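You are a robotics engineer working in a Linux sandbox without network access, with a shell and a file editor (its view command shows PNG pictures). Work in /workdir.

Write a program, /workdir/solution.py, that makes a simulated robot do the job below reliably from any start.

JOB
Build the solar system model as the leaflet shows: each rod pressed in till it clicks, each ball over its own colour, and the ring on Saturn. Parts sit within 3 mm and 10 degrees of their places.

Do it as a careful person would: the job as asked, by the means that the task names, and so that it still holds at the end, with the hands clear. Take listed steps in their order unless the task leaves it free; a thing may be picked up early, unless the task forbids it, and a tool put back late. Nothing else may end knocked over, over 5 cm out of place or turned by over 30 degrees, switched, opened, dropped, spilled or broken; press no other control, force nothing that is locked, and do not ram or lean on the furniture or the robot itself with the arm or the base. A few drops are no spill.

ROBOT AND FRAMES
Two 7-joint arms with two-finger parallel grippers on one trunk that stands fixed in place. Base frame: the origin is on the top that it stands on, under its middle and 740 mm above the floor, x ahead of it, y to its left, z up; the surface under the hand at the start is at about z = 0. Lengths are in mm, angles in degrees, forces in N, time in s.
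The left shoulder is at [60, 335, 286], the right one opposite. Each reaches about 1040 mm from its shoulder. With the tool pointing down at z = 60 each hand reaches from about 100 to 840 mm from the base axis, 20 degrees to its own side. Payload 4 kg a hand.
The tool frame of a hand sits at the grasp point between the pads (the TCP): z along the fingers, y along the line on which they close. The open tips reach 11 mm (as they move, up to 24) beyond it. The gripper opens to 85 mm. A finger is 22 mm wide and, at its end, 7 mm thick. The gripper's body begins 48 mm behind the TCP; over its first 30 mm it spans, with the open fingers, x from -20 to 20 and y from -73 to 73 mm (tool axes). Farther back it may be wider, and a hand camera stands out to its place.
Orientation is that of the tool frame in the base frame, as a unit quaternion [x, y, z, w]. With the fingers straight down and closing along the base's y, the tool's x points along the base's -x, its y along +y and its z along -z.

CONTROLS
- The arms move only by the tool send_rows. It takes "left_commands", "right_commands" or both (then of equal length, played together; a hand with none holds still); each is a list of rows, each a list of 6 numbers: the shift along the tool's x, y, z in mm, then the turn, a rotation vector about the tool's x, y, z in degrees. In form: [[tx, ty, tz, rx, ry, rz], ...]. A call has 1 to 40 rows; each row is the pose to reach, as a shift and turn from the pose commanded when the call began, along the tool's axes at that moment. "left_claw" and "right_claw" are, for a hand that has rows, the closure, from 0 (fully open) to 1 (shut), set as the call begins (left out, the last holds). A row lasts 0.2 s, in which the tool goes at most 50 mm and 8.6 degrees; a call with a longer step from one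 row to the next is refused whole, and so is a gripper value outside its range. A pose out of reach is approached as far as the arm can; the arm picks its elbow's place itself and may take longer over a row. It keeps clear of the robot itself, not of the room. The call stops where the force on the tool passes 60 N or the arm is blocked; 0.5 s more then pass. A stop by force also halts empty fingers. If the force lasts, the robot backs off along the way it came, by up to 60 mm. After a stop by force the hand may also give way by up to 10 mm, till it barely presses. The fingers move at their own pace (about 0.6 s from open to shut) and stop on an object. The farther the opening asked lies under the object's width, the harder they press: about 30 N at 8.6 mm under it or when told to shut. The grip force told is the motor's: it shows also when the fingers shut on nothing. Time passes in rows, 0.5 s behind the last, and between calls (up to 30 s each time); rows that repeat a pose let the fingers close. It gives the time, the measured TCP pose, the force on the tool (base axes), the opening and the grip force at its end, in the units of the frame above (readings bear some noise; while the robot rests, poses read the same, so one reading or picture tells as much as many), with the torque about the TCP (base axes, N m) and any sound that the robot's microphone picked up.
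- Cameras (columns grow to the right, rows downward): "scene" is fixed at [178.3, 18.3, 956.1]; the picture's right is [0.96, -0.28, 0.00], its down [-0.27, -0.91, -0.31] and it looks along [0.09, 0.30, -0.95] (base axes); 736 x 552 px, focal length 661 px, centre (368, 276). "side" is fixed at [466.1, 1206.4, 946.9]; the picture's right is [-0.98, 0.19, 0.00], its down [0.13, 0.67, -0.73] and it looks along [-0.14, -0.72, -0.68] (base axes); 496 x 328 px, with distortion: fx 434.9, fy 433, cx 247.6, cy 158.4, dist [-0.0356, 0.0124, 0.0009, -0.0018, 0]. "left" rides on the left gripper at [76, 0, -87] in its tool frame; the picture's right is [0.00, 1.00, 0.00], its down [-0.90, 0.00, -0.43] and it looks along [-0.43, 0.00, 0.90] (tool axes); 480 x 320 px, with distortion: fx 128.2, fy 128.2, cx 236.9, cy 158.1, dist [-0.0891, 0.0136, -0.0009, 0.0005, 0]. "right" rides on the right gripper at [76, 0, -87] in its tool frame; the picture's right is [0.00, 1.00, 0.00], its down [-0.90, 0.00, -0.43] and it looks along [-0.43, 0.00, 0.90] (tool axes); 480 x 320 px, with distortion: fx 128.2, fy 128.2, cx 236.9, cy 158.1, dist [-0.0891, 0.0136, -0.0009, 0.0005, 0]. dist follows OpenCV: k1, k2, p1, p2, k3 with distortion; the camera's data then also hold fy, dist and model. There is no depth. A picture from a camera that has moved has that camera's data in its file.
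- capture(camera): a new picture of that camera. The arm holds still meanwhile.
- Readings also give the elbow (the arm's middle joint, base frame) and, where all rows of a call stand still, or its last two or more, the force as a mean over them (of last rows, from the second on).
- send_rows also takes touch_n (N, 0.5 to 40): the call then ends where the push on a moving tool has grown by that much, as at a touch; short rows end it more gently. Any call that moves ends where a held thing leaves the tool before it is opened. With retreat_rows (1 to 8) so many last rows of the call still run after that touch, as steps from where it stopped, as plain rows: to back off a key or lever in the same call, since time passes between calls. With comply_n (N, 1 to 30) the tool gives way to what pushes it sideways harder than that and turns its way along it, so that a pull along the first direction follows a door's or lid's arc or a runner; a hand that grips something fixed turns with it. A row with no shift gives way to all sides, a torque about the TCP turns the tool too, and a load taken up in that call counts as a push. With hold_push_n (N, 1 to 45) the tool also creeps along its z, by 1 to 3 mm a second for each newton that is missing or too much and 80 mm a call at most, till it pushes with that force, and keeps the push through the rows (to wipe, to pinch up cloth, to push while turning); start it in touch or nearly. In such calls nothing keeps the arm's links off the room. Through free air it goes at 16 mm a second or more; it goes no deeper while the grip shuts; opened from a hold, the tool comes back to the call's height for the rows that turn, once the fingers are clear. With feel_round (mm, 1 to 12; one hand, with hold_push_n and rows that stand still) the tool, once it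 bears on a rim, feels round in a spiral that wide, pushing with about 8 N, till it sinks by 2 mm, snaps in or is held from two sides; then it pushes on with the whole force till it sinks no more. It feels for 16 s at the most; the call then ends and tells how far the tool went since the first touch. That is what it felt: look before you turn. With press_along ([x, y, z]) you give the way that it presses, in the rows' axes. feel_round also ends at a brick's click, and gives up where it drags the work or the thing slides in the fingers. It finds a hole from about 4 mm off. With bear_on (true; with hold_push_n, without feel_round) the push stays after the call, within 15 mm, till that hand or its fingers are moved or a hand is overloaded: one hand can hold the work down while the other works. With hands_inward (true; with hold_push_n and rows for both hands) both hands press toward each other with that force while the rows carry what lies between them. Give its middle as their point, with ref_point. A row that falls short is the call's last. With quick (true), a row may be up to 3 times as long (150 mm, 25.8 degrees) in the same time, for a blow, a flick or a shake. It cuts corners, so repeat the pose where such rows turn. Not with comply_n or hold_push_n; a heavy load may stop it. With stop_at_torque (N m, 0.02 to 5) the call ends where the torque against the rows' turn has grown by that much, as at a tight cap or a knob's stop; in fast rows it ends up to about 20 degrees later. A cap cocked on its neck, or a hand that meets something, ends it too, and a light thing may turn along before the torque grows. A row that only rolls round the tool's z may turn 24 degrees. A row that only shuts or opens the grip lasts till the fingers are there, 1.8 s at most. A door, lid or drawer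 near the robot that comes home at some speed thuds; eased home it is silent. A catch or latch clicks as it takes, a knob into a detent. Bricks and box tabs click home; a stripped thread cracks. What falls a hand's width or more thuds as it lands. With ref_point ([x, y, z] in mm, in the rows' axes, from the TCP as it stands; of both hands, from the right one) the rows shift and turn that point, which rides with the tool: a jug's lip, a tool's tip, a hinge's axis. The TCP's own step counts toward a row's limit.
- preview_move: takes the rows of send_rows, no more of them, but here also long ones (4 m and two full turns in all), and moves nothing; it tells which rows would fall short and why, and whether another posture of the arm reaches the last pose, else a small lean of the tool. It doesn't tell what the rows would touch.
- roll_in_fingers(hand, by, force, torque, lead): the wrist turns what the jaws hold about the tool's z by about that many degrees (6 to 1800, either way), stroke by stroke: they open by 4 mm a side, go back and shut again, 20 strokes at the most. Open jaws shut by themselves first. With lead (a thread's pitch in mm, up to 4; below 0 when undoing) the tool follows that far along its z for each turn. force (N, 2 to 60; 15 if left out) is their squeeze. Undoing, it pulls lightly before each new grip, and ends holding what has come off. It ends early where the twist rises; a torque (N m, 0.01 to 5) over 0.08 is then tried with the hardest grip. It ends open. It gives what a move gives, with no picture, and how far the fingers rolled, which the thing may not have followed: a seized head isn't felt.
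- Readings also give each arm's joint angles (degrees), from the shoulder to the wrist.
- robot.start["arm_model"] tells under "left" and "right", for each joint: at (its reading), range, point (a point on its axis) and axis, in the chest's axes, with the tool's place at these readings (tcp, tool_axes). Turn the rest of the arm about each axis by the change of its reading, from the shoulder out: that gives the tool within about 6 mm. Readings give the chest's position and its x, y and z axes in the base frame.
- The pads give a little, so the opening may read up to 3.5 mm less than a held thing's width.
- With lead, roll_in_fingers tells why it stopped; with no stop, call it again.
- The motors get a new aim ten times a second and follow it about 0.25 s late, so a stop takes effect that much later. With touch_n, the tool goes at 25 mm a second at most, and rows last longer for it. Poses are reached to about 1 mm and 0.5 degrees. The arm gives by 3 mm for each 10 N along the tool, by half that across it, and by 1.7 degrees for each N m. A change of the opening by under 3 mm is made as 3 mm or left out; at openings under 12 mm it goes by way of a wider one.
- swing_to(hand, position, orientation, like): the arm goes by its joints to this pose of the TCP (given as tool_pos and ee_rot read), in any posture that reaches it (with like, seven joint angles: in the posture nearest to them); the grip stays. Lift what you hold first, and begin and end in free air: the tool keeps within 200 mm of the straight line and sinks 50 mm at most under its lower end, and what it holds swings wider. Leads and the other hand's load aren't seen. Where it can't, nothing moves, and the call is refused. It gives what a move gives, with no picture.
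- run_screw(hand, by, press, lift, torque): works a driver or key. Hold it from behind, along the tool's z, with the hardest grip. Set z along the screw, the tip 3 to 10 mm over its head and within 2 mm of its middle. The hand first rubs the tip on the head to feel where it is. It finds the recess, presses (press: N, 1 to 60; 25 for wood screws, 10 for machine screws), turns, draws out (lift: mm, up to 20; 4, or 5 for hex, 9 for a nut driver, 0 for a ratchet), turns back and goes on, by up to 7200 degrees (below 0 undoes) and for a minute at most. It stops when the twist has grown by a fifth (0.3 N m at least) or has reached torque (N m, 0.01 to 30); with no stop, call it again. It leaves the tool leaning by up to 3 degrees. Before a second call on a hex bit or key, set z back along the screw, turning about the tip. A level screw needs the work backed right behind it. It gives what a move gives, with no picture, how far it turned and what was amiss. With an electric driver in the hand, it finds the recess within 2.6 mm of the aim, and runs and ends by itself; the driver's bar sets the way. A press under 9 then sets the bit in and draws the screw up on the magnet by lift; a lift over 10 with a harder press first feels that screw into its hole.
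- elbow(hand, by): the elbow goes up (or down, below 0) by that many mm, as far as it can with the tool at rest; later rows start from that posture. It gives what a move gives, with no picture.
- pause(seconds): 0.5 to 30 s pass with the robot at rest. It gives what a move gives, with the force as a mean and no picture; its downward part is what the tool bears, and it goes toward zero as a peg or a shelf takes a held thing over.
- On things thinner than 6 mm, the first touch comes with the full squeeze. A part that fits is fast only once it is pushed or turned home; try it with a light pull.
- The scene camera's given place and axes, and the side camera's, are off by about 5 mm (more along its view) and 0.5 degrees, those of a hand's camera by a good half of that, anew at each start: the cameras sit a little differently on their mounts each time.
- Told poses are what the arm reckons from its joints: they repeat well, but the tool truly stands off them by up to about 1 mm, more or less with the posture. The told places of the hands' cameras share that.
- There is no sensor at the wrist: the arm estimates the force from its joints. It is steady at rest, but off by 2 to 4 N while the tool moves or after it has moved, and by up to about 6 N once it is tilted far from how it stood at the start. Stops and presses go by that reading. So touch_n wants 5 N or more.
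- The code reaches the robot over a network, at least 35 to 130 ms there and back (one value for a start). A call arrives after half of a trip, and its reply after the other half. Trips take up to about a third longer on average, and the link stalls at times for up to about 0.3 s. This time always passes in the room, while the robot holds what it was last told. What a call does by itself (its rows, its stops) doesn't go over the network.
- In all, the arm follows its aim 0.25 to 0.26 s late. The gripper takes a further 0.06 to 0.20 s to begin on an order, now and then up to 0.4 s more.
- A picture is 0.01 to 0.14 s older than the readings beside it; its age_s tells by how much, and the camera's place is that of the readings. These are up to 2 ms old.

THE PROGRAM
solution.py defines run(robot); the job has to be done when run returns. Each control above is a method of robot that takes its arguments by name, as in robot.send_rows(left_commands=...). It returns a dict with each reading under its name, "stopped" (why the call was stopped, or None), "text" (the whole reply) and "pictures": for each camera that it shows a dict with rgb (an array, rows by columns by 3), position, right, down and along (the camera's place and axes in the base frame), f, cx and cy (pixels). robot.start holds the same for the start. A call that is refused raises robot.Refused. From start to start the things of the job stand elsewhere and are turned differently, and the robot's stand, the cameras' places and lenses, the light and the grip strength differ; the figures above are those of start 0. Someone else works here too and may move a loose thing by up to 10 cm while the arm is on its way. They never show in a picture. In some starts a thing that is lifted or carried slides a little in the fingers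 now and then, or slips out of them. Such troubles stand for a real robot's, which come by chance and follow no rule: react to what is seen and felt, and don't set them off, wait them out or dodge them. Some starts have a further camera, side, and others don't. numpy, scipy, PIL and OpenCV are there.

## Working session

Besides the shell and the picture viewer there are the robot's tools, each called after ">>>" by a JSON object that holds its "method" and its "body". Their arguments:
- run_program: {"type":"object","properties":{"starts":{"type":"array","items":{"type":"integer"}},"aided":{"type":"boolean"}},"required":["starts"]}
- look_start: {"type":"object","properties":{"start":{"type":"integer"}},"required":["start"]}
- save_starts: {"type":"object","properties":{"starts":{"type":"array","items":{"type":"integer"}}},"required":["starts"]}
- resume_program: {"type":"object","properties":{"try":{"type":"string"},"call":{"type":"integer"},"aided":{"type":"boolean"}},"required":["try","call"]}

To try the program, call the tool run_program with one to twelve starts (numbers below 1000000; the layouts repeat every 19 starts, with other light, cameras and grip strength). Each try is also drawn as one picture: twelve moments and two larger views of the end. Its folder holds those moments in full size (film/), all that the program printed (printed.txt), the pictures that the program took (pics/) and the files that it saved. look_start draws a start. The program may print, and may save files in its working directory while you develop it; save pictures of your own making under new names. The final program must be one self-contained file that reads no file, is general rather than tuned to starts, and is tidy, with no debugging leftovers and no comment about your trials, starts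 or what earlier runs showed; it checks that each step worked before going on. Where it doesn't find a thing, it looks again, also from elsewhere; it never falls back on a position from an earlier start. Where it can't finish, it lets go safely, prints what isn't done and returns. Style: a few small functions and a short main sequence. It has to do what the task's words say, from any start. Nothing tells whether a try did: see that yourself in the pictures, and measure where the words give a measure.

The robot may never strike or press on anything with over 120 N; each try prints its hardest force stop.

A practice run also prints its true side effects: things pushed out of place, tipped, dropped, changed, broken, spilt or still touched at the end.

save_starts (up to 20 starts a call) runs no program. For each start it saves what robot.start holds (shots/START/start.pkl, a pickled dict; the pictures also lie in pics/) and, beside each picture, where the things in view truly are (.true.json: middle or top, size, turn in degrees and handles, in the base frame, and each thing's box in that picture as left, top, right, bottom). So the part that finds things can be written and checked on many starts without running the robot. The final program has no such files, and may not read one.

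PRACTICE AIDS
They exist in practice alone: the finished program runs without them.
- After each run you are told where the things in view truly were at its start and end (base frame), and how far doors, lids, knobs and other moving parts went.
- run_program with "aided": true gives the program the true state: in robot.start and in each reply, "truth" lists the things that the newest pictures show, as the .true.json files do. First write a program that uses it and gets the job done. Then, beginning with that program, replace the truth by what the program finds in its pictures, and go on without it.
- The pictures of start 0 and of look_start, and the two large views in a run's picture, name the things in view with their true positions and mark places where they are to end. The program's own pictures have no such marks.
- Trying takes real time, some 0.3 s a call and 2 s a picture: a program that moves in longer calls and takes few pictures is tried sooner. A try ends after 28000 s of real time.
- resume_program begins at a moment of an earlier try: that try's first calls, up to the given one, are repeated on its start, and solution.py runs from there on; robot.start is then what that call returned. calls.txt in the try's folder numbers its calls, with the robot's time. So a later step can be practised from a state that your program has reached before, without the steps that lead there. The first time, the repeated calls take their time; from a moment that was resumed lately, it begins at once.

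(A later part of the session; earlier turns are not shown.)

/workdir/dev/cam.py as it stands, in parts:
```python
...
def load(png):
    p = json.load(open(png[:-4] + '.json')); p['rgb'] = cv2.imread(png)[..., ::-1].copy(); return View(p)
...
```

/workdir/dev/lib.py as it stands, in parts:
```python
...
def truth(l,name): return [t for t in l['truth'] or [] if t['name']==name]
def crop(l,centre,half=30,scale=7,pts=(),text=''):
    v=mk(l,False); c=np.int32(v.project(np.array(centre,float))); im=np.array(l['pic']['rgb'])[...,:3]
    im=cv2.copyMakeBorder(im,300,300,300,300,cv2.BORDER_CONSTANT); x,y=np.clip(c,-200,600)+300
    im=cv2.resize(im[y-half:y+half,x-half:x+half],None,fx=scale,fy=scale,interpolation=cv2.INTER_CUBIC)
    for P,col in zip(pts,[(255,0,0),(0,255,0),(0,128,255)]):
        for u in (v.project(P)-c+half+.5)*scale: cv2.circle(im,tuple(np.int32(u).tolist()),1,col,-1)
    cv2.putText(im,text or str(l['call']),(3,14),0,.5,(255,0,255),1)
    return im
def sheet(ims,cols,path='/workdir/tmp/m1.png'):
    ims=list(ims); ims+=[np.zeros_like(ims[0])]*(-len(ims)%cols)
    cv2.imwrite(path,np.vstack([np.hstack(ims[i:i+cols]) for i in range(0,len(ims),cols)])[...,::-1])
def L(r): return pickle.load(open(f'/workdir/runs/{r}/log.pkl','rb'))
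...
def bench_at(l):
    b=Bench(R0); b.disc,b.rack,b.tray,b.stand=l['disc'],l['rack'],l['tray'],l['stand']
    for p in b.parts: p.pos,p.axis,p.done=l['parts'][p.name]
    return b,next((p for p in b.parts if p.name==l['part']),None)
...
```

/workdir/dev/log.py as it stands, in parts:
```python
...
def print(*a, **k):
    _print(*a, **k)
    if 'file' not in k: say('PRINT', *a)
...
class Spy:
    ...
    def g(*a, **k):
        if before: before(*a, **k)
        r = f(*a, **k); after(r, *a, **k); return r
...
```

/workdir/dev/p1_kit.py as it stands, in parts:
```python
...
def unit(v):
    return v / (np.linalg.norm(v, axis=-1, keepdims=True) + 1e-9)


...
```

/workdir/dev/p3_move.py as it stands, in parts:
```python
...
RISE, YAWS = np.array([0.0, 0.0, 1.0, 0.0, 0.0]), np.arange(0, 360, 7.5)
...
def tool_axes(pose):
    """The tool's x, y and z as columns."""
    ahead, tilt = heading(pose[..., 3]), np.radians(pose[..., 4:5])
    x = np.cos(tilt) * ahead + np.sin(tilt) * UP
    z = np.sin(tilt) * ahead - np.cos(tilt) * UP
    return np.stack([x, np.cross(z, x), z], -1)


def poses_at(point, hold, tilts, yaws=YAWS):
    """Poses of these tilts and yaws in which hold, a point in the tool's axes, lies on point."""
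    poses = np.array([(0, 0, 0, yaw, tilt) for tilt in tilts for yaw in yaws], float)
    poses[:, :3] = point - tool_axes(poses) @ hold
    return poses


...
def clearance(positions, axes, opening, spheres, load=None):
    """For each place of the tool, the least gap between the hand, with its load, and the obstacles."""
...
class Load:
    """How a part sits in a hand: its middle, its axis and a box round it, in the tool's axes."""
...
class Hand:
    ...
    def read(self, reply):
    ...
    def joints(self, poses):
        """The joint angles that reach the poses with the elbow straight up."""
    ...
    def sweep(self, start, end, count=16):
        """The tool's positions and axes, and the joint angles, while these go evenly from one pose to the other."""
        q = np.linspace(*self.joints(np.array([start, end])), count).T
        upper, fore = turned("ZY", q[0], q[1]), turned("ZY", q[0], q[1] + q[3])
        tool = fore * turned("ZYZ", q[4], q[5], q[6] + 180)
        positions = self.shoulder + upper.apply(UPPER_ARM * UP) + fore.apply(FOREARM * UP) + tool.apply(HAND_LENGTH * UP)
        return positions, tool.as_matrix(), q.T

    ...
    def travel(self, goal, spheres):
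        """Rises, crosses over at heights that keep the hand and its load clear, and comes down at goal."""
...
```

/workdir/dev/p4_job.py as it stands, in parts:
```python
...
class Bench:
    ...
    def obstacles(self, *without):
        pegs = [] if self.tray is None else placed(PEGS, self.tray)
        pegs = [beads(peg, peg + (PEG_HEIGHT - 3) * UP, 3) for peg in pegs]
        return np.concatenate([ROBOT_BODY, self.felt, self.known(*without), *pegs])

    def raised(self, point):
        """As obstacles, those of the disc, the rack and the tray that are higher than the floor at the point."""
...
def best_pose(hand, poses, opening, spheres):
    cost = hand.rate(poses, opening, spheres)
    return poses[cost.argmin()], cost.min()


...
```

```bash
cd /workdir; grep -n "" runs/020_start9/trace.txt | cut -d: -f2- | cut -c1-190 | sed -n 1,215p | grep -v "  disc \[" | awk '{print}' | head -190
```

```text
[14 58] calib [2.29, -0.95, -0.52, 0.34, 0.02, -0.07] [325.1 307.1  24.  231.7] 0.28 5
[25 93] calib [1.05, 1.19, 3.17, 0.17, 0.16, 0.06] [324.7 307.4  24.  231.9] 0.36 5
[28 101] ready [ 8.  -5.7  0.5] {'bla': None, 'nep': [1.0, -3.0], 'ura': [1.0, -2.0], 'mar': [0.0, -3.0], 'ear': [-1.0, -2.0], 'ven': [1.0, -4.0], 'mer': [0.0, -2.0], 'sat': [1.0, -3.0], 'ju
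[28 101] == white rod of neptune
[38 125]    fit 3v score 0.61 sup 0.93 [374.7 551.6  35. ]  moved [-0.   0.5  0. ] true (array([ 0.3,  0.4, -0. ]), 0)
[44 134]    took left [375.9 551.6  91.1   0.   -7. ] open 8.0 hold [ 2.   0.  26.4] -7.0
[47 139]    seat [251.3 223.6  64.5 330.   -7. ]
[58 156]    hops (-0.1,-0.3)12.9 (-0.1,-0.1)12.9 (0.4,-0.5)13.4 (-1.1,-0.4)1.2
[65 166]    ! heard: snap
[66 167]    press [330. -10.] 13.6/-0 0.7/4 0.3/10 -0.9/14 11.6/-1
[66 167] == white rod of uranus
[77 182]    fit 3v score 0.84 sup 0.92 [410.  586.8  35. ]  moved [-0.1  0.4  0. ] true None
[83 193]    took left [411.  590.6  92.3  75.  -20. ] open 8.0 hold [ 6.2 -0.  26.8] -20.2
[86 198] DROP white rod of uranus [355.4 513.7  80.3]
[86 198] PRINT white rod of uranus: practice drop
[89 203] == white rod of uranus
[91 203]    search 0.66 [363. 525.  29.] [0.0, 0.0, 1.0] None
[110 252]    fit 5v score 0.74 sup 0.83 [362.4 523.7  27.2]  moved [ 0.4 -0.8 -1.8] true None
[121 273]    fit 3v score 0.61 sup 0.92 [362.7 523.7  29. ]  moved [ 1.4  1.  -0. ] true None
[128 284]    took left [364.2 524.3  79.7  22.5 -20. ] open 8.0 hold [ 5.8 -0.  20.3] -19.9
[131 288]    seat [228.6 342.8  59.    0.  -19.9]
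[145 309]    ! heard: snap
[145 309]    hops (0.8,0.0)12.9 (0.6,-0.4)13.5 (1.1,0.8)13.0 (0.8,0.7)13.1 (1.1,0.1)0.1
[159 327]    press [  0. -20.] 13.9/1 -1.0/1 -1.4/9 -1.7/15 -1.8/22 -2.0/28 -2.1/36 -2.2/42 -2.4/48 -3.0/56 10.1/-0
[159 327] == white rod of mars
[169 339]    fit 3v score 0.79 sup 0.97 [445.6 622.3  35. ]  moved [ 0.1 -1.  -0. ] true None
[175 349]    took left [446.2 624.9  91.9  75.  -14. ] open 8.0 hold [ 3.5  0.  26.9] -13.9
[178 355]    seat [250.2 287.   64.9 345.  -13.9]
[180 361]    hops (0.0,0.4)1.2
[187 371]    ! heard: snap
[188 372]    press [345. -15.] 13.5/1 0.2/3 -0.2/10 -1.4/16 11.1/-1
[188 372] == grey rod of earth
[199 384]    fit 3v score 0.87 sup 0.97 [417.5 509.2  46. ]  moved [ 0.3  0.5 -0. ] true (array([-0.5, -0.2,  0. ]), 0)
[205 394]    took left [417.5 509.2 100.6   7.5   0. ] open 8.0 hold [-0.1 -0.  24.8] 0.1
[208 399] DROP grey rod of earth [398.6 364.   91.2]
[208 399] PRINT grey rod of earth: practice drop
[211 405] == grey rod of earth
[213 405]    search 0.72 [405. 336.  28.] [-0.09, 1.0, 0.0] (array([1., 1., 0.]), 90)
[230 454]    fit 5v score 0.73 sup 0.82 [406.1 337.2  28.5] [-0.1, 1.0, -0.0] moved [ 0.6 -0.3  0.5] true (array([-0.1, -0.2, -0.5]), 90)
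[230 454]    turn left [408.8 309.9  51.2 275.6 -38. ] 52.0
[240 471]    fit 3v score 0.60 sup 0.91 [405.7 338.1  29.4] [-0.11, 0.99, 0.03] moved [ 0.6 -1.1  1.4] true (array([ 0.3, -1.1, -1.4]), 90)
[240 471]    turn left [402.9 364.7  51.6  96.2 -38. ] 50.0
[246 484]    took left [402.9 364.7  81.6  96.2 -38. ] open 8.0 hold [-7.4  0.  34.3] 50.3
[250 495]    seat [396.5 306.6  76.6  97.5  50.3]
[252 501]    hops (-0.2,0.1)1.5
[268 526]    press [67.5  0. ] 13.8/-0 114.7/-2 0.2/0 -0.1/5 -0.2/12 -0.1/16 -0.2/23 -0.4/28 -0.5/33 -0.6/39 -0.6/44 -0.7/51 12.5/-1
[268 526] == grey rod of venus
[279 539]    fit 3v score 0.88 sup 0.97 [452.6 544.4  46. ]  moved [ 0.1 -1.1  0. ] true (array([ 0.4, -0.4, -0. ]), 0)
[285 549]    took left [452.7 544.9 100.7  82.5  -7. ] open 8.0 hold [ 2.5  0.  25. ] -7.2
[289 555]    seat [311.  243.7  74.1 337.5  -7.2]
[291 562]    hops (-0.3,0.0)1.0
[299 573]    ! heard: snap
[300 574]    press [337.5   0. ] 13.7/0 0.9/4 0.7/9 0.5/14 -0.5/20 12.2/-0
[300 574] == grey rod of mercury
[312 589]    fit 3v score 0.90 sup 0.99 [487.9 579.7  46. ]  moved [ 0.1  0.3 -0. ] true (array([0.1, 0.3, 0. ]), 0)
[318 599]    took left [488.  580.2 100.7  82.5  -7. ] open 8.0 hold [ 2.  0. 24.] -6.9
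[322 605]    seat [297.1 357.5  73.1   7.5  -6.9]
[327 616]    hops (0.2,-0.0)13.2 (-0.3,0.3)1.3
[335 627]    ! heard: snap
[336 628]    press [ 7.5 -5. ] 13.6/0 1.1/2 0.8/7 0.6/16 -0.5/19 11.7/-1
[336 628] == black rod of saturn
[348 641]    fit 3v score 0.91 sup 1.00 [459.7 466.4  56.9]  moved [ 0.1  0.2 -0.1] true (array([0.3, 0.6, 0.1]), 0)
[355 653]    took left [459.7 466.4 115.6  15.    0. ] open 8.0 hold [ 0.4  0.  29.3] -0.1
[357 654]    seat [354.3 398.1  89.3  15.   -0.1]
[359 661]    hops (-0.0,-0.3)1.0
[367 672]    ! heard: snap
[368 673]    press [15.  0.] 13.9/-1 1.1/5 0.9/9 0.5/15 -0.4/18 12.1/-0
[368 673] == black rod of jupiter
[380 686]    fit 3v score 0.93 sup 0.99 [495.  502.1  57. ]  moved [ 0.1  0.5 -0. ] true None
[387 698]    took left [495.  502.1 115.6  22.5   0. ] open 8.0 hold [-0.5 -0.  28.6] 0.2
[389 701] DROP black rod of jupiter [436.8 362.  102.5]
[389 701] PRINT black rod of jupiter: practice drop
[392 707] == black rod of jupiter
[394 707]    search 0.92 [441. 375.  51.] [0.0, 0.0, 1.0] None
[413 757]    fit 5v score 0.83 sup 0.84 [444.2 378.8  53.4]  moved [0.2 0.8 2.4] true None
[426 779]    fit 3v score 0.87 sup 0.92 [443.8 378.5  50.6]  moved [ 0.5  0.8 -0.4] true None
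[433 791]    took left [443.8 378.5 109.2   7.5   0. ] open 8.0 hold [ 0.   0.  28.6] 0.1
[436 794]    seat [390.4 248.4  88.6 345.    0.1]
[438 801]    hops (-0.1,0.0)0.9
[447 813]    ! heard: snap
[448 814]    press [345.   0.] 13.8/-1 1.3/1 1.0/6 0.8/12 0.3/16 -0.6/20 12.0/-1
[448 814] == black rod of sun
[460 828]    fit 3v score 0.94 sup 1.00 [530.5 537.4  57. ]  moved [ 0.2  0.5 -0. ] true None
[467 839]    took left [530.5 537.4 115.6  22.5   0. ] open 8.0 hold [-0.2  0.  28.4] 0.0
[471 844]    seat [325.  307.2  88.4 352.5   0. ]
[473 851]    hops (0.3,-0.3)1.4
[480 861]    ! heard: snap
[481 862]    press [352.5   0. ] 14.3/-1 0.9/3 0.6/8 -0.4/14 12.5/0
[481 862] == neptune ball
[489 876]    fit 3v score 0.85 sup 1.00 [ 46.  208.8  27.5]  moved [-0.9 -1.8  0.1] true (array([-0. ,  0.2,  0.5]), 0)
[494 885]    took left [ 45.8 206.8  69.  262.5 -20. ] open 32.0 hold [ 1.8  0.  11.5] -20.2
[495 886] PRINT neptune ball: the left hand did not get there (it found no way there; nothing moved)
[498 898]    ! heard: thud, thud
[503 907]    put [529.9 539.6  95.  105.  -20.2] [530.4 537.5  38.6] [0.0, 0.0, 1.0]
[505 913] == neptune ball
[524 952]    fit 5v score 0.86 sup 0.97 [532.8 531.   39.7]  moved [0.9 0.5 0.3] true (array([ 0.2, -0. ,  0.3]), 0)
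[524 952]    hole 5v dark 0.13 tilt 76 [0.57, 0.79, 0.24] believed [0.0, 0.0, 1.0] true (array([ 0.2, -0. ,  0.3]), 0)
[532 966]    fit 3v score 0.93 sup 0.97 [532.5 531.   39.1]  moved [ 0.7  0.9 -0.3] true (array([0.5, 0. , 0.9]), 0)
[538 977]    took left [533.3 531.3  80.2  22.5 -10. ] open 32.5 hold [ 0.9 -0.  11. ] -10.0
[541 982]    disc None
[541 982]    disc None
[544 989]    disc None
[546 998]    fit 1v score 0.93 sup 1.00 [575.3 283.6 121.8]  moved [ 0.4  0.2 -0.2] true (array([-1.3,  0.4,  1.2]), 0)
[546 998]    seat [574.9 286.   74.7 127.5 -10. ]
[548 1006]    hops (0.3,-0.2)-0.4
[551 1009]    fit 1v score 0.93 sup 0.91 [575.8 285.3  63.3]  moved [-0.  -0.1 -0.4] true (array([-0.8, -0.3,  0.7]), 0)
[551 1009] == uranus ball
[563 1033]    fit 3v score 0.94 sup 0.99 [157.  199.6  28.2]  moved [-1.  -0.3  0.2] true (array([ 0. , -0.6, -0.2]), 0)
[570 1045]    took right [158.1 197.6  69.  120.   25. ] open 33.2 hold [-2.4 -0.  11. ] 25.0
[574 1058]    fit 1v score 0.94 sup 0.89 [493.2 196.7 123.2]  moved [ 0.2 -0.6 -0.1] true (array([-0.2,  0.3, -0.2]), 1)
[574 1058]    seat [490.1 198.8  75.  330.   25. ]
[576 1065]    hops (0.5,0.1)-0.9n
[579 1069]    fit 1v score 0.94 sup 0.95 [492.7 197.4  65. ]  moved [0.2 0.5 1. ] true (array([ 0.3, -0.4, -1. ]), 0)
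[579 1069] == mars ball
[591 1092]    fit 3v score 0.94 sup 0.99 [123.  243.5  23.5]  moved [-0.3  0.   0. ] true (array([ 0. , -0.5,  0.5]), 0)
[596 1102]    took right [127.8 238.8  69.1 135.   35. ] open 25.7 hold [-3.4  0.  16.5] 35.3
[599 1116]    fit 1v score 0.94 sup 0.95 [524.8 244.9 119.1]  moved [-0.  -0.3  0.1] true (array([0.2, 0.1, 0.9]), 0)
[599 1116]    seat [517.4 246.4  79.9 345.   35.3]
[601 1122]    hops (-0.1,0.3)-1.1n
[604 1126]    fit 1v score 0.94 sup 0.95 [524.5 245.3  64.2]  moved [ 0.5  0.9 -0.2] true (array([ 0.5, -0.3, -0.2]), 0)
[604 1126] == earth ball
[615 1141]    fit 3v score 0.81 sup 0.99 [166.   88.5  26.4]  moved [0.4 1.1 0.6] true (array([ 0. , -0.5, -0.4]), 0)
[622 1164]    took right [169.   89.8  69.3 202.5  25. ] open 29.6 hold [-2.5  0.  13.2] 25.0
[626 1175]    fit 1v score 0.81 sup 0.76 [406.6 340.4 143.4]  moved [ 0.  -0.2 -0.1] true (array([ 0.4, -0.4, -0.4]), 0)
[626 1175]    seat [404.3 337.5  99.   60.   25. ]
[628 1182]    hops (0.6,0.7)-0.0n
[631 1185]    fit 1v score 0.81 sup 0.88 [406.  340.   86.8]  moved [-0.  -0.2  0.8] true (array([-0. ,  0. , -0.8]), 0)
[631 1185] == venus ball
[638 1200]    fit 2v score 0.77 sup 0.96 [ 19.5 169.1  24.8]  moved [-0.5 -1.1  0.1] true (array([ 0.5, -0.1,  0.2]), 0)
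[643 1209]    took right [ 25.  170.6  69.  195.   35. ] open 27.5 hold [-3.3 -0.  14.8] 34.7
[646 1219]    disc None
[646 1219]    disc None
[649 1226]    disc None
[652 1233]    fit 1v score 0.77 sup 1.00 [532.9 323.9 141.1]  moved [-0.2 -0.2  0.2] true (array([0.1, 0.1, 0.9]), 0)
[652 1233]    seat [529.  322.  100.3  45.   34.7]
[654 1239]    hops (0.0,-0.0)-0.8n
[657 1242]    fit 1v score 0.77 sup 0.94 [533.1 325.4  87.1]  moved [ 0.2 -0.5  0.9] true (array([-0.1,  0.6, -1.1]), 0)
[657 1242] == mercury ball
[669 1263]    fit 3v score 0.83 sup 0.97 [140.4 143.7  22.7]  moved [0.4 0.7 0.3] true (array([-0.4, -0.7,  0.3]), 0)
[675 1273]    took right [146.7 143.7  69.6 180.   30. ] open 23.6 hold [-3.5 -0.  18.3] 30.3
[679 1281] DROP mercury ball [405.1 229.8 114.4]
[679 1281] PRINT mercury ball: practice drop
[682 1288] == mercury ball
[684 1288]    search 0.82 [357.  267.   34.4] [0.0, 0.0, 1.0] (array([ 2. , -1. ,  1.6]), 98)
[702 1330]    fit 5v score 0.81 sup 0.87 [358.7 265.8  35.6]  moved [ 0.2 -0.7  1.2] true (array([0.3, 0.2, 0.4]), 98)
[702 1330]    hole 5v dark 0.91 tilt 107 [0.93, -0.21, -0.29] believed [0.0, 0.0, 1.0] true (array([0.3, 0.2, 0.4]), 98)
[702 1330]    turn right [358.5 265.8  53.4   0.   10. ] 52.0
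[712 1352]    fit 3v score 0.77 sup 0.91 [358.4 265.9  35.7] [0.93, -0.21, -0.29] moved [ 0.7 -0.4 -0.3] true (array([0.6, 0.1, 0.3]), 98)
[712 1352]    turn right [358.2 265.9  53.4   0.   10. ] 52.0
[719 1365]    took right [358.2 265.9  83.4   0.   10. ] open 23.6 hold [-2.7  0.  17.3] 117.1
[726 1383]    put [409.  500.7  91.9  45.   52. ] [417.6 509.5  34.2] [0.78, 0.47, 0.42]
[747 1432]    fit 5v score 0.78 sup 0.95 [417.7 509.4  34.6] [0.78, 0.47, 0.42] moved [-0.5  0.9 -1.4] true (array([0.3, 0.6, 0.4]), 58)
[747 1432]    hole 5v dark 0.55 tilt 67 [0.8, 0.46, 0.39] believed [0.78, 0.47, 0.42] true (array([0.3, 0.6, 0.4]), 58)
[747 1432]    turn left [427.1 514.8  51.7  30.  -32. ] 35.0
[757 1451]    fit 3v score 0.77 sup 0.95 [417.4 509.2  34.3] [0.8, 0.46, 0.39] moved [-0.8 -0.7 -1.7] true (array([0.6, 0.8, 0.7]), 58)
[757 1451]    turn left [426.9 514.8  51.7  30.  -32. ] 35.0
[763 1462]    took left [426.9 514.8  81.7  30.  -32. ] open 23.6 hold [-0.1 -0.  20.8] 35.1
[767 1472]    fit 1v score 0.77 sup 0.89 [450.5 243.6 139.3]  moved [ 0.2 -0.3  0.1] true (array([-0.5,  0.4,  0.7]), 9)
[767 1472]    seat [449.9 233.3 103.7  82.5  35.1]
[770 1480]    hops (0.4,-0.2)3.4 (0.3,-0.3)-1.0n
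[773 1482]    fit 1v score 0.77 sup 0.88 [452.  244.3  86.9]  moved [ 0.3 -0.5  0.3] true (array([-1. , -0.3,  0.1]), 0)
[773 1482] == saturn ball
[781 1505]    fit 2v score 0.56 sup 0.82 [54.9 97.5 29. ]  moved [ 0.3 -0.6  0. ] true (array([0.1, 0.5, 1. ]), 0)
[788 1525]    took right [ 54.9  97.9  67.   82.5 -10. ] open 43.2 hold [0.8 0.  8.4] -10.0
[792 1535] DROP saturn ball [218.9 182.1 143. ]
[792 1535] PRINT saturn ball: practice drop
[795 1541] == saturn ball
[797 1541]    search 0.57 [207. 360.  17.] [0.0, 0.0, 1.0] (array([-2.,  1.,  1.]), 127)
[813 1567]    fit 5v score 0.59 sup 0.68 [205.7 360.1  17.5]  moved [-0.3  1.1  0.6] true (array([-0.7,  0.9,  0.5]), 127)
[813 1567]    hole 5v dark 1.43 tilt 130 [-0.5, 0.57, -0.65] believed [0.0, 0.0, 1.0] true (array([-0.7,  0.9,  0.5]), 127)
[813 1567]    turn left [206.6 366.8  25.4  82.5 -38. ] 52.0
[822 1581]    fit 3v score 0.67 sup 0.88 [205.8 360.5  18.1] [-0.5, 0.57, -0.65] moved [-0.4 -0.1  0.1] true (array([-0.8,  0.5, -0.1]), 127)
[822 1581]    turn left [206.6 366.7  25.4  82.5 -38. ] 52.0
[828 1592]    took left [206.6 366.7  55.4  82.5 -38. ] open 35.5 hold [ 0.6 -0.  10.9] 104.2
[835 1613]    put [536.8 531.1  94.8 135.   52. ] [530.6 537.6  43.6] [-0.86, 0.06, 0.5]
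[855 1646]    fit 5v score 0.58 sup 0.83 [543.6 535.6  42.1] [-0.86, 0.06, 0.5] moved [0.  0.1 0.1] true (array([-0.6, -0.6, -0.1]), 31)
[855 1646]    hole 5v dark 0.11 tilt 97 [-0.82, 0.56, -0.12] believed [-0.86, 0.06, 0.5] true (array([-0.6, -0.6, -0.1]), 31)
[855 1646]    turn left [540.3 536.1  50.  352.5  16. ] -38.0
[866 1660]    fit 3v score 0.60 sup 0.81 [543.4 535.4  41.4] [-0.86, 0.06, 0.5] moved [-0.7 -0.8 -0.6] true (array([-0.4, -0.4,  0.6]), 31)
[866 1660]    turn left [539.9 535.8  50.1 352.5  16. ] -38.0
[872 1670]    took left [539.9 535.8  80.1 352.5  16. ] open 35.2 hold [ 0.4 -0.   9.8] -43.8
[876 1678]    fit 1v score 0.60 sup 0.54 [382.5 262.1 167.8]  moved [ 0.1 -3.9 -0.3] true (array([4.5, 1.9, 4.2]), 63)
[876 1678]    seat [389.5 268.1 116.3 345.  -43.8]
[923 1743]    hops (0.0,-0.5)15.9 (0.1,1.8)18.9 (-2.2,-0.0)16.4 (3.0,-0.1)15.1 (3.2,-0.1)15.0 (1.4,-2.8)15.4 (1.7,-2.8)15.4 (-0.9,-3.0)16.2 (-1.9,2.6)19.9 (3.1,2.7)19.2 (1.1,-0.8)15.4 (0.8,-
[930 1765]    put [536.1 531.8  92.  135.   52. ] [530.3 537.2  41.3] [0.74, -0.67, -0.1]
[930 1765] PRINT saturn ball: it does not go in
[933 1776] == saturn ball
[949 1813]    fit 5v score 0.60 sup 0.80 [522.4 534.9  42.1] [0.74, -0.67, -0.1] moved [-0.9 -0.3  0.1] true (array([-0.4,  0.1, -0.1]), 40)
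[949 1813]    hole 5v dark 0.11 tilt 102 [-0.47, 0.86, -0.21] believed [0.74, -0.67, -0.1] true (array([-0.4,  0.1, -0.1]), 40)
[959 1825]    fit 3v score 0.51 sup 0.69 [522.4 535.2  41.8]  moved [-0.5 -0.1  0.8] true (array([-0.4, -0.2,  0.2]), 40)
```

View /workdir/runs/020_start9/film.png

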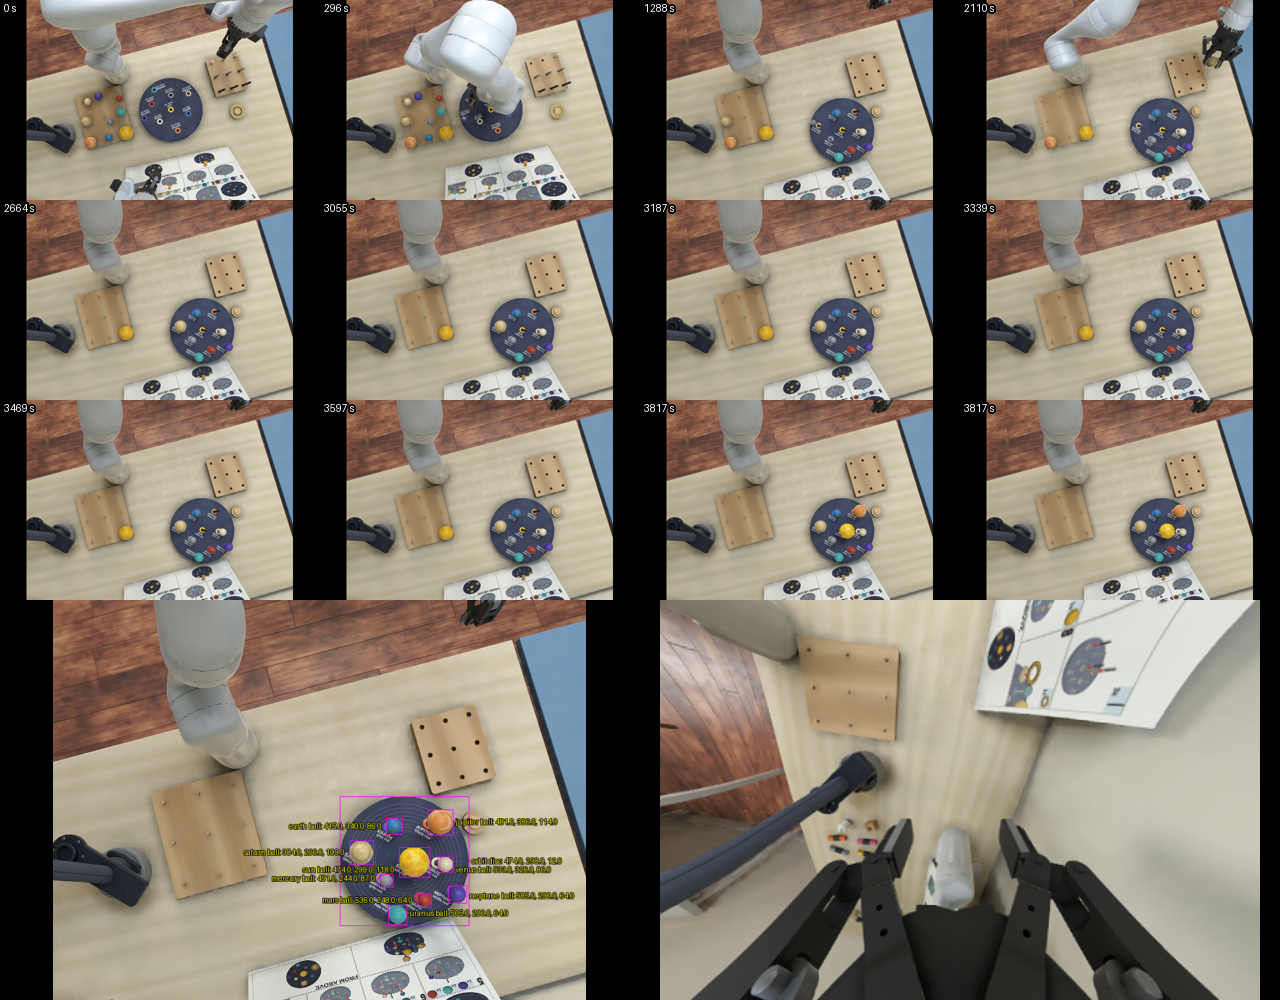

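```bash
cd /workdir; sed -n '492,506p' runs/020_start9/calls.txt; awk '/^\[959 /{f=1} f' runs/020_start9/trace.txt | cut -c1-170 | grep -v "^\[1[5-8]" | grep -v "disc None" | head -75;  awk '/== ring/{f=1} f' runs/020_start9/trace.txt | cut -c1-170 | head -24; grep -n "like\|review" runs/020_start9/trace.txt | cut -c1-100
```

```text
492 882.0 s send_rows
493 883.8 s send_rows
494 885.2 s send_rows
495 886.4 s send_rows
496 888.3 s send_rows
497 891.1 s send_rows
498 897.6 s swing_to
499 898.7 s send_rows
500 900.1 s send_rows
501 904.1 s send_rows
502 905.8 s send_rows
503 907.4 s send_rows
504 908.6 s send_rows
505 912.6 s swing_to
506 921.0 s swing_to
[959 1825]    fit 3v score 0.51 sup 0.69 [522.4 535.2  41.8]  moved [-0.5 -0.1  0.8] true (array([-0.4, -0.2,  0.2]), 40)
[965 1835]    took left [521.7 536.9  80.3 292.5  35. ] open 35.2 hold [-3.9  0.   7.9] 35.1
[972 1855]    disc [ 0.  -0.2  0.2 -0.2]
[972 1855]    fit 1v score 0.51 sup 0.63 [382.8 265.3 168.7]  moved [-0.2 -0.4  0.7] true (array([-0.8,  0.7,  3.3]), 51)
[972 1855]    seat [383.2 265.2 117.7  82.5  35.1]
[1014 1912]    hops (0.1,-0.4)16.7 (0.3,2.0)16.6 (-1.6,0.3)16.7 (2.7,0.4)16.6 (-0.9,-2.5)16.7 (1.8,-2.6)16.9 (-2.1,2.0)16.4 (-3.0,-2.2)16.5 (2.8,2.8)16.6 (-3.7,-0.5)16.5 
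[1021 1930]    put [485.9 587.4  94.  105.  -38. ] [487.8 579.9  45.2] [-0.25, 0.92, 0.29]
[1021 1930] PRINT saturn ball: it does not go in
[1024 1937] == saturn ball
[1042 1979]    fit 5v score 0.54 sup 0.75 [503.1 562.4  42. ] [-0.25, 0.92, 0.29] moved [-0.3 -0.5  0. ] true (array([-1.1, -0.4, -0. ]), 40)
[1042 1979]    hole 5v dark 0.12 tilt 101 [-0.79, 0.58, -0.19] believed [-0.25, 0.92, 0.29] true (array([-1.1, -0.4, -0. ]), 40)
[1052 2003]    fit 3v score 0.50 sup 0.66 [503.  562.1  41.7]  moved [-0.5 -0.7  0.7] true (array([-1. , -0.1,  0.3]), 40)
[1058 2013]    took left [503.9 560.6  80.2 120.   35. ] open 35.2 hold [-3.5  0.   7.8] 35.1
[1062 2018]    disc [ 0.1 -0.   0.4  0.1]
[1062 2018]    fit 1v score 0.50 sup 0.60 [382.6 266.2 169. ]  moved [-0.4  0.1  1. ] true (array([-0.6,  0.8,  5. ]), 55)
[1062 2018]    seat [383.7 264.3 117.4  82.5  35.1]
[1118 2101]    hops (0.0,0.3)14.6 (0.5,0.0)14.6 (-1.5,-0.3)14.7 (-1.2,-0.5)14.7 (-0.6,2.1)14.4 (-0.3,2.6)14.3 (0.8,-2.5)14.3 (1.2,-2.7)14.2 (2.9,1.7)14.2 (3.4,1.4)14.2 (-
[1125 2119]    put [486.  587.   94.1 105.  -38. ] [488.3 579.6  45.1] [-0.25, 0.92, 0.29]
[1125 2119] PRINT saturn ball: it does not go in
[1128 2126] == saturn ball
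[1145 2167]    fit 5v score 0.57 sup 0.77 [497.5 581.9  42.4] [-0.25, 0.92, 0.29] moved [ 0.2 -0.7  0.4] true (array([-0.5,  0.1, -0.4]), 30)
[1145 2167]    hole 5v dark 0.21 tilt 71 [0.72, 0.61, 0.33] believed [-0.25, 0.92, 0.29] true (array([-0.5,  0.1, -0.4]), 30)
[1156 2191]    fit 3v score 0.46 sup 0.70 [497.8 582.2  41.9]  moved [-0.2 -0.3  0.9] true (array([-0.8, -0.2,  0.1]), 30)
[1162 2201]    took left [498.7 580.6  80.4 120.   35. ] open 38.4 hold [-3.8  0.   7.8] 35.0
[1165 2206]    disc [-0.1  0.2  0.5 -0. ]
[1165 2206]    fit 1v score 0.46 sup 0.65 [381.3 267.1 167.5]  moved [-1.8  0.9 -0. ] true (array([-0.3, -0.1,  2.5]), 37)
[1165 2206]    seat [385.  263.9 117.6  82.5  35. ]
[1221 2295]    hops (-0.3,-0.2)12.3 (0.2,-0.4)12.2 (-0.9,1.5)12.1 (-0.4,1.4)12.1 (-2.0,-0.8)12.3 (-1.6,-1.0)12.3 (2.3,0.6)11.7 (2.5,0.6)11.8 (1.3,-2.7)11.8 (1.4,-2.6)11.9
[1228 2314]    put [485.9 587.2  94.1 105.  -38. ] [488.2 579.2  45.3] [-0.24, 0.92, 0.29]
[1228 2314] PRINT saturn ball: it does not go in
[1231 2320] == saturn ball
[1248 2361]    fit 5v score 0.57 sup 0.75 [477.7 602.   41.9] [-0.24, 0.92, 0.29] moved [ 0.5 -0.2 -0.1] true (array([-0.7,  0. ,  0.1]), 127)
[1248 2361]    hole 5v dark 1.23 tilt 129 [-0.77, -0.11, -0.63] believed [-0.24, 0.92, 0.29] true (array([-0.7,  0. ,  0.1]), 127)
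[1248 2361]    turn left [471.2 602.   49.4 180.  -38. ] 52.0
[1258 2381]    fit 3v score 0.66 sup 0.84 [478.1 602.   41.5] [-0.77, -0.11, -0.63] moved [ 1.4 -0.5 -0.5] true (array([-1.1, -0. ,  0.5]), 127)
[1258 2381]    turn left [471.3 602.   49.4 180.  -38. ] 52.0
[1264 2392]    took left [471.3 602.   79.4 180.  -38. ] open 43.5 hold [-0.2 -0.  10.6] 91.0
[1271 2411]    put [536.3 531.6  92.8 135.   52. ] [530.8 537.4  41.1] [-0.52, 0.36, 0.77]
[1291 2445]    fit 5v score 0.61 sup 0.79 [530.3 537.1  41.3] [-0.52, 0.36, 0.77] moved [-1.   0.7 -0.7] true (array([-0.3, -0.1,  0.7]), 37)
[1291 2445]    hole 5v dark 0.20 tilt 81 [0.76, 0.63, 0.16] believed [-0.52, 0.36, 0.77] true (array([-0.3, -0.1,  0.7]), 37)
[1291 2445]    turn left [528.6 538.4  50.3 322.5   4. ] -35.0
[1301 2457]    fit 3v score 0.56 sup 0.79 [530.3 537.3  40.6] [-0.52, 0.36, 0.77] moved [-0.5 -0.2 -1.4] true (array([-0.3, -0.3,  1.4]), 37)
[1301 2457]    turn left [528.5 538.7  50.4 322.5   4. ] -35.0
[1307 2467]    took left [528.5 538.7  80.4 322.5   4. ] open 44.0 hold [ 1.7  0.  10.6] -35.5
[1311 2474]    disc [-0.4 -0.1 -0.   0. ]
[1311 2474]    fit 1v score 0.56 sup 0.80 [382.5 265.5 168.6]  moved [-0.4 -0.4  0.7] true (array([ 0.5, -0.5,  0.4]), 4)
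[1311 2474]    seat [388.  265.1 118.7 345.  -35.5]
[1313 2482]    hops (-0.1,-0.5)0.2
[1316 2485]    fit 1v score 0.56 sup 0.73 [383.  266.1 107.3]  moved [ 0.1  0.1 -1.7] true (array([ 1. , -0.1,  1.7]), 0)
[1316 2485] == jupiter ball
[1325 2503]    fit 3v score 0.80 sup 0.96 [115.6  37.8  34.2]  moved [-0.6 -0.2  0. ] true (array([-0.6, -0.8,  0.8]), 0)
[1331 2514]    took right [116.9  37.8  72.4 180.   30. ] open 45.2 hold [-3.6 -0.   7.8] 30.0
[1338 2531]    disc [-0.5 -0.7 -2.2 -0.3]
[1344 2544]    disc [-0.   0.  -2.2 -0. ]
[1350 2556]    disc [ 0.   0.  -2.2 -0. ]
[1356 2568]    disc [-0.   0.  -2.2  0. ]
[1356 2568] PRINT jupiter ball: the disc is not in view
[1361 2581]    put [233.1 456.5  75.6 105.   30. ] [233.  457.6  22. ] [0.0, 0.0, 1.0]
[1363 2586] == jupiter ball
[1382 2627]    fit 5v score 0.84 sup 0.94 [233.  458.   22.2]  moved [-0.5 -0.  -0.1] true (array([-0. , -0. ,  0.8]), 0)
[1382 2627]    hole 5v dark 0.04 tilt 108 [0.64, 0.7, -0.31] believed [0.0, 0.0, 1.0] true (array([-0. , -0. ,  0.8]), 0)
[1390 2644]    fit 2v score 0.85 sup 0.94 [233.2 457.9  22.3]  moved [ 1.1 -0.6  0.1] true (array([-0.2,  0.1,  0.7]), 0)
[1396 2654]    took right [233.2 456.3  60.6  90.   35. ] open 45.2 hold [-3.4  0.   7.6] 34.9
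[1402 2664]    disc [ 0.  -0.  -2.2  0. ]
[1408 2676]    disc [ 0.  -0.  -2.2 -0. ]
[1414 2686]    disc [-0.   0.  -2.2  0. ]
[1420 2697]    disc [ 0.  -0.  -2.2 -0. ]
[1420 2697] PRINT jupiter ball: the disc is not in view
[1425 2712]    put [233.4 495.8  75.5 105.   34.9] [232.9 497.3  22.3] [0.0, 0.0, 1.0]
[1427 2717] == jupiter ball
[1445 2756]    fit 5v score 0.84 sup 0.93 [233.1 497.4  22.5]  moved [-0.2 -0.3  0.3] true (array([-0.1, -0.4,  0.5]), 0)
[1445 2756]    hole 5v dark 0.04 tilt 106 [0.59, 0.76, -0.28] believed [0.0, 0.0, 1.0] true (array([-0.1, -0.4,  0.5]), 0)
[1453 2775]    fit 2v score 0.86 sup 0.93 [233.  497.1  22.4]  moved [0.9 0.7 0.2] true (array([-0. , -0.1,  0.6]), 0)
[1459 2786]    took right [233.  495.5  60.6  90.   35. ] open 44.9 hold [-3.1  0.   7.6] 34.9
[1465 2795]    disc [ 0.   0.  -2.2 -0. ]
[1947 3780] == ring
[1956 3799] PRINT ring: it is not where it was
[1959 3810] == ring
[1960 3810]    disc [-1.  -1.2 -1.9 -0.3]
[1961 3810]    search 0.31 [561.  165.    2.5] [0.0, 0.0, 1.0] (array([172. , 538. ,   0.5]), 0)
[1963 3813]    search 0.56 [ 735.  -126.     2.5] [0.0, 0.0, 1.0] (array([ -2. , 829. ,   0.5]), 0)
[1963 3813] PRINT ring: the hand cannot get a look at it
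[1964 3816] == ring
[1964 3816] PRINT ring: the hand cannot get a look at it
[1964 3816] == ring
[1964 3816] PRINT ring: the hand cannot get a look at it
[1964 3816] == ring
[1964 3816] PRINT ring: the hand cannot get a look at it
[1964 3816] == ring
[1964 3816] PRINT ring: the hand cannot get a look at it
[1964 3816] == ring
[1964 3816] PRINT ring: the hand cannot get a look at it
[1964 3816] == ring
[1964 3816] PRINT ring: the hand cannot get a look at it
[1964 3816] == ring
[1964 3816] PRINT ring: the hand cannot get a look at it
[1964 3816] == ring
[1964 3816] PRINT ring: the hand cannot get a look at it
[1966 3816]    like neptune ball 0.92
478:[1966 3816]    like neptune ball 0.92
479:[1966 3816]    like uranus ball 0.93
480:[1966 3816]    like mars ball 0.92
481:[1966 3816]    like earth ball 0.69
482:[1966 3816]    like venus ball 0.93
483:[1966 3816]    like mercury ball 0.77
484:[1966 3816]    like saturn ball 0.69
485:[1966 3816]    like jupiter ball 0.87
486:[1966 3816]    like sun ball 0.98
487:[1966 3816] review ['ring']
```

```bash
cd /workdir; cat > tmp/t1.py <<'E'
exec(open('dev/lib.py').read())
ls=L('020_start9'); l=[x for x in ls if x['call']<=494][-1]
b,p=bench_at(l); h=b.hands['left']
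p.pos=np.array([46,208.8,27.5]); g=np.array([45.8,206.8,39,262.5,-20]); h.load=Load(p,g[:3],tool_axes(g)); p.pos=None; h.opening=32
for pose in (g,[529.9,539.6,75,105,-20.2]): print(h.joints(np.array([pose],float)))
def sw(goal,stages=1):
    P,A,Q=h.sweep(h.pose,goal,9)
    print('swing',h.pose,goal); 
    c=clearance(P,A,32,b.obstacles(),h.load)
    for a in zip(P,Q,c): print('  ',*a)
    h.pose=goal
h.swing=sw; h.rise=lambda d,s=0:(print('rise',d),setattr(h,'pose',h.pose+d*RISE)); h.move=lambda g,**k:(print('move',g))
h.pose=g+75*RISE
h.travel(np.array([529.9,539.6,75,105,-20.2]),np.r_[b.obstacles(),b.raised(np.zeros(3))])
E
python3 tmp/t1.py
```

```text
[[-96.9  31.7  -0.  145.8   0.6  22.5   0.1]]
[[ 34.9  46.5   0.   85.5 -22.7  57.3 -56.2]]
swing [ 45.8 206.8 114.  262.5 -20. ] [529.9 539.6 175.  105.  -20.2]
   [ 45.8 206.8 114. ] [-96.9  15.    0.  141.3   0.3  43.7   0.4] 15.955006150180935
   [ 81.4 155.3 116.8] [-80.4  17.9   0.  133.6  -2.2  47.   -7.4] 48.53321527749699
   [143.8 118.2 120.8] [-63.9  20.9   0.  125.9  -4.8  50.3 -15.2] 48.807141646748235
   [226.5 106.1 126.3] [-47.5  23.8   0.  118.2  -7.4  53.6 -22.9] 37.498714942005634
   [319.4 126.8 133.1] [-31.   26.8   0.  110.5 -10.   56.8 -30.7] 60.23738396036208
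   [409.5 184.2 141.5] [-14.5  29.7   0.  102.9 -12.5  60.1 -38.5] 38.402600082589366
   [482.9 277.1 151.3] [  1.9  32.7   0.   95.2 -15.1  63.4 -46.2] 68.05342319044937
   [526.5 399.1 162.5] [ 18.4  35.6   0.   87.5 -17.7  66.7 -54. ] 109.22623228303947
   [529.9 539.6 175. ] [ 34.9  38.6   0.   79.8 -20.2  70.  -61.8] 146.49451357308666
move [529.9 539.6  75.  105.  -20.2]
```

```bash
cd /workdir; cat > tmp/t1.py <<'E'
exec(open('dev/lib.py').read())
ls=L('020_start9')
for l in ls:
    if 205<l['call']<335 and l['stage'] in('search','carry','examine'): print(l['call'],l['hand'],l['stage'],[(t['centre'],t['tilt'],t['yaw'],t['size']) for t in truth(l,'medium rod') if t['centre'][1]<480])
ex=[l for l in ls if 213<l['call']<=240]
ims=[crop(l,[406,337,28],45,4) for l in ex][:8]
sheet(ims,4)
E
python3 tmp/t1.py
```

```text
213 scene search [([406.0, 337.0, 28.0], 90, -174.0, [8.0, 8.0, 80.0])]
215 left examine [([406.0, 337.0, 28.0], 90, -174.0, [8.0, 8.0, 80.0])]
218 left examine [([406.0, 337.0, 28.0], 90, -174.0, [8.0, 8.0, 80.0])]
222 left examine [([406.0, 337.0, 28.0], 90, -174.0, [8.0, 8.0, 80.0])]
226 left examine [([406.0, 337.0, 28.0], 90, -174.0, [8.0, 8.0, 80.0])]
230 left examine [([406.0, 337.0, 28.0], 90, -174.0, [8.0, 8.0, 80.0])]
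250 left carry [([393.0, 329.0, 103.0], 178, -130.0, [8.0, 8.0, 80.0])]
289 left carry [([393.0, 328.0, 49.0], 180, -131.0, [8.0, 8.0, 80.0]), ([309.0, 244.0, 104.0], 0, 30.0, [8.0, 8.0, 80.0])]
322 left carry [([393.0, 328.0, 49.0], 180, -131.0, [8.0, 8.0, 80.0]), ([310.0, 244.0, 49.0], 0, 29.0, [8.0, 8.0, 80.0]), ([296.0, 357.0, 104.0], 0, 60.0, [8.0, 8.0, 80.0])]
```

View /workdir/tmp/m1.png

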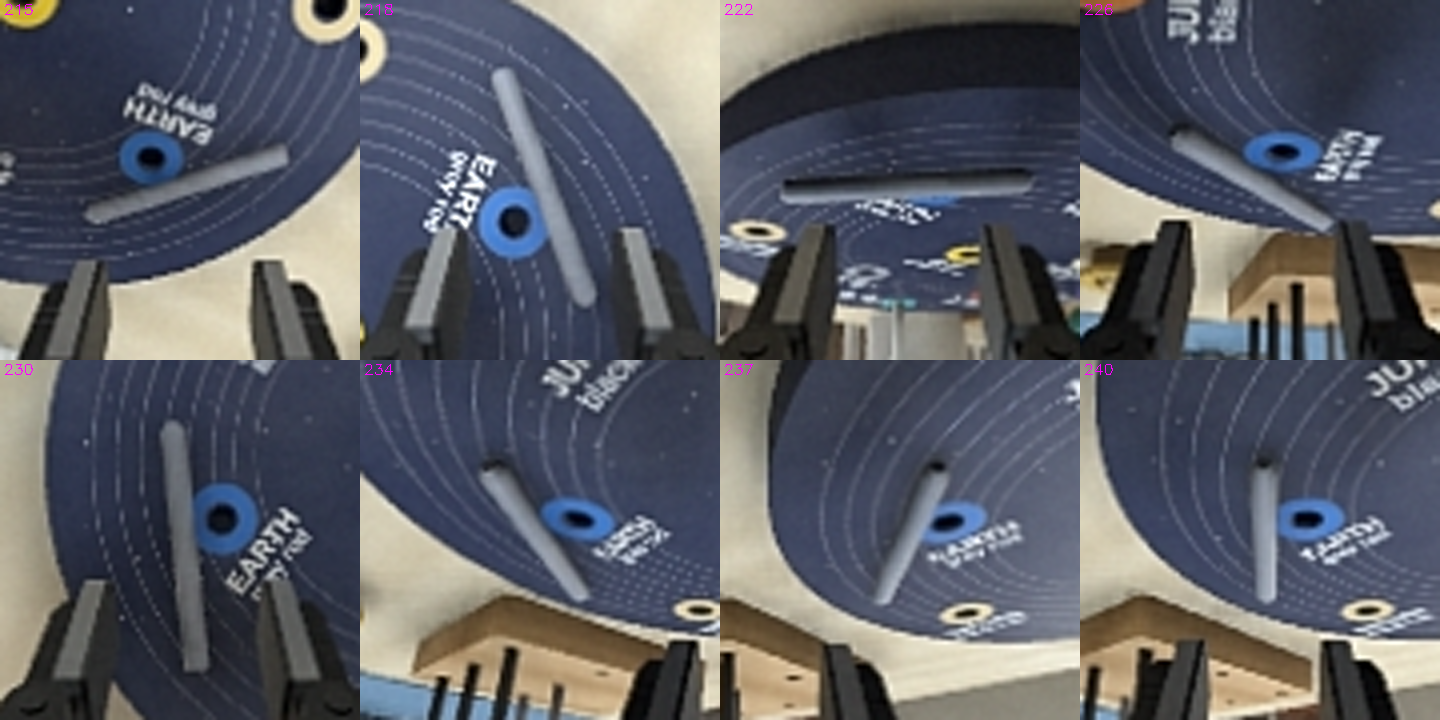

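```bash
cd /workdir; cat > tmp/t1.py <<'E'
exec(open('dev/lib.py').read())
ls=L('020_start9'); l=[x for x in ls if x['call']<=494][-1]
b,p=bench_at(l); h=b.hands['left']
p.pos=np.array([46,208.8,27.5]); g=np.array([45.8,206.8,39,262.5,-20]); h.load=Load(p,g[:3],tool_axes(g)); p.pos=None; h.opening=32
def sw(goal,stages=1):
    P,A,Q=h.sweep(h.pose,goal,5)
    print('swing',h.pose,goal); 
    c=clearance(P,A,32,b.obstacles(),h.load)
    for a in zip(P,Q,c): print('  ',*a)
    h.pose=goal
h.swing=sw; h.rise=lambda d,s=0:(print('rise',d),setattr(h,'pose',h.pose+d*RISE)); h.move=lambda g,**k:(print('move',g))
h.pose=g+30*RISE
start, goal = h.pose[:3] + tool_axes(g) @ h.load.middle, b.goal(p)
at = start + .6 * (goal - start); at[2] = max(start[2], goal[2] + p.entry) + 15
way = unit((goal - start) * [1, 1, 0])
pose = best_pose(h, poses_at(at - 20 * way, h.load.middle, [h.load.tilt]), 60, b.obstacles())[0]
h.travel(pose,b.obstacles())
E
python3 tmp/t1.py; grep -h "swing\|way there" runs/018_start4/trace.txt | cut -c1-200; grep -B3 -h "way there\|cannot swing" runs/018_start4/trace.txt | cut -c1-200
```

```text
rise 30.0
swing [ 45.8 206.8  99.  262.5 -20. ] [149.4 214.9 108.9 307.5 -20. ]
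   [ 45.8 206.8  99. ] [-96.9  18.    0.  142.5   0.3  39.5   0.3] 21.08530830006589
   [ 70.3 201.2 101.3] [-85.9  17.9   0.  141.4   0.2  40.6   0.2] 25.238989839651026
   [ 96.5 200.4 103.7] [-74.9  17.9   0.  140.4   0.1  41.7   0. ] 29.307527901511804
   [123.2 205.  106.2] [-63.9  17.8   0.  139.4  -0.1  42.9  -0.1] 31.10456410652212
   [149.4 214.9 108.9] [-53.   17.7  -0.  138.3  -0.2  44.   -0.3] 31.855138132811675
[479 817] PRINT saturn ball: the right arm cannot swing there (it found no way there; nothing moved)
[475 811]    hops (0.4,0.7)-0.4n
[478 815]    fit 1v score 0.84 sup 1.00 [315.  375.1  85.8]  moved [ 0.5  0.5 -0.2] true (array([-1. , -0.1,  1.2]), 0)
[478 815] == saturn ball
[479 817] PRINT saturn ball: the right arm cannot swing there (it found no way there; nothing moved)
```

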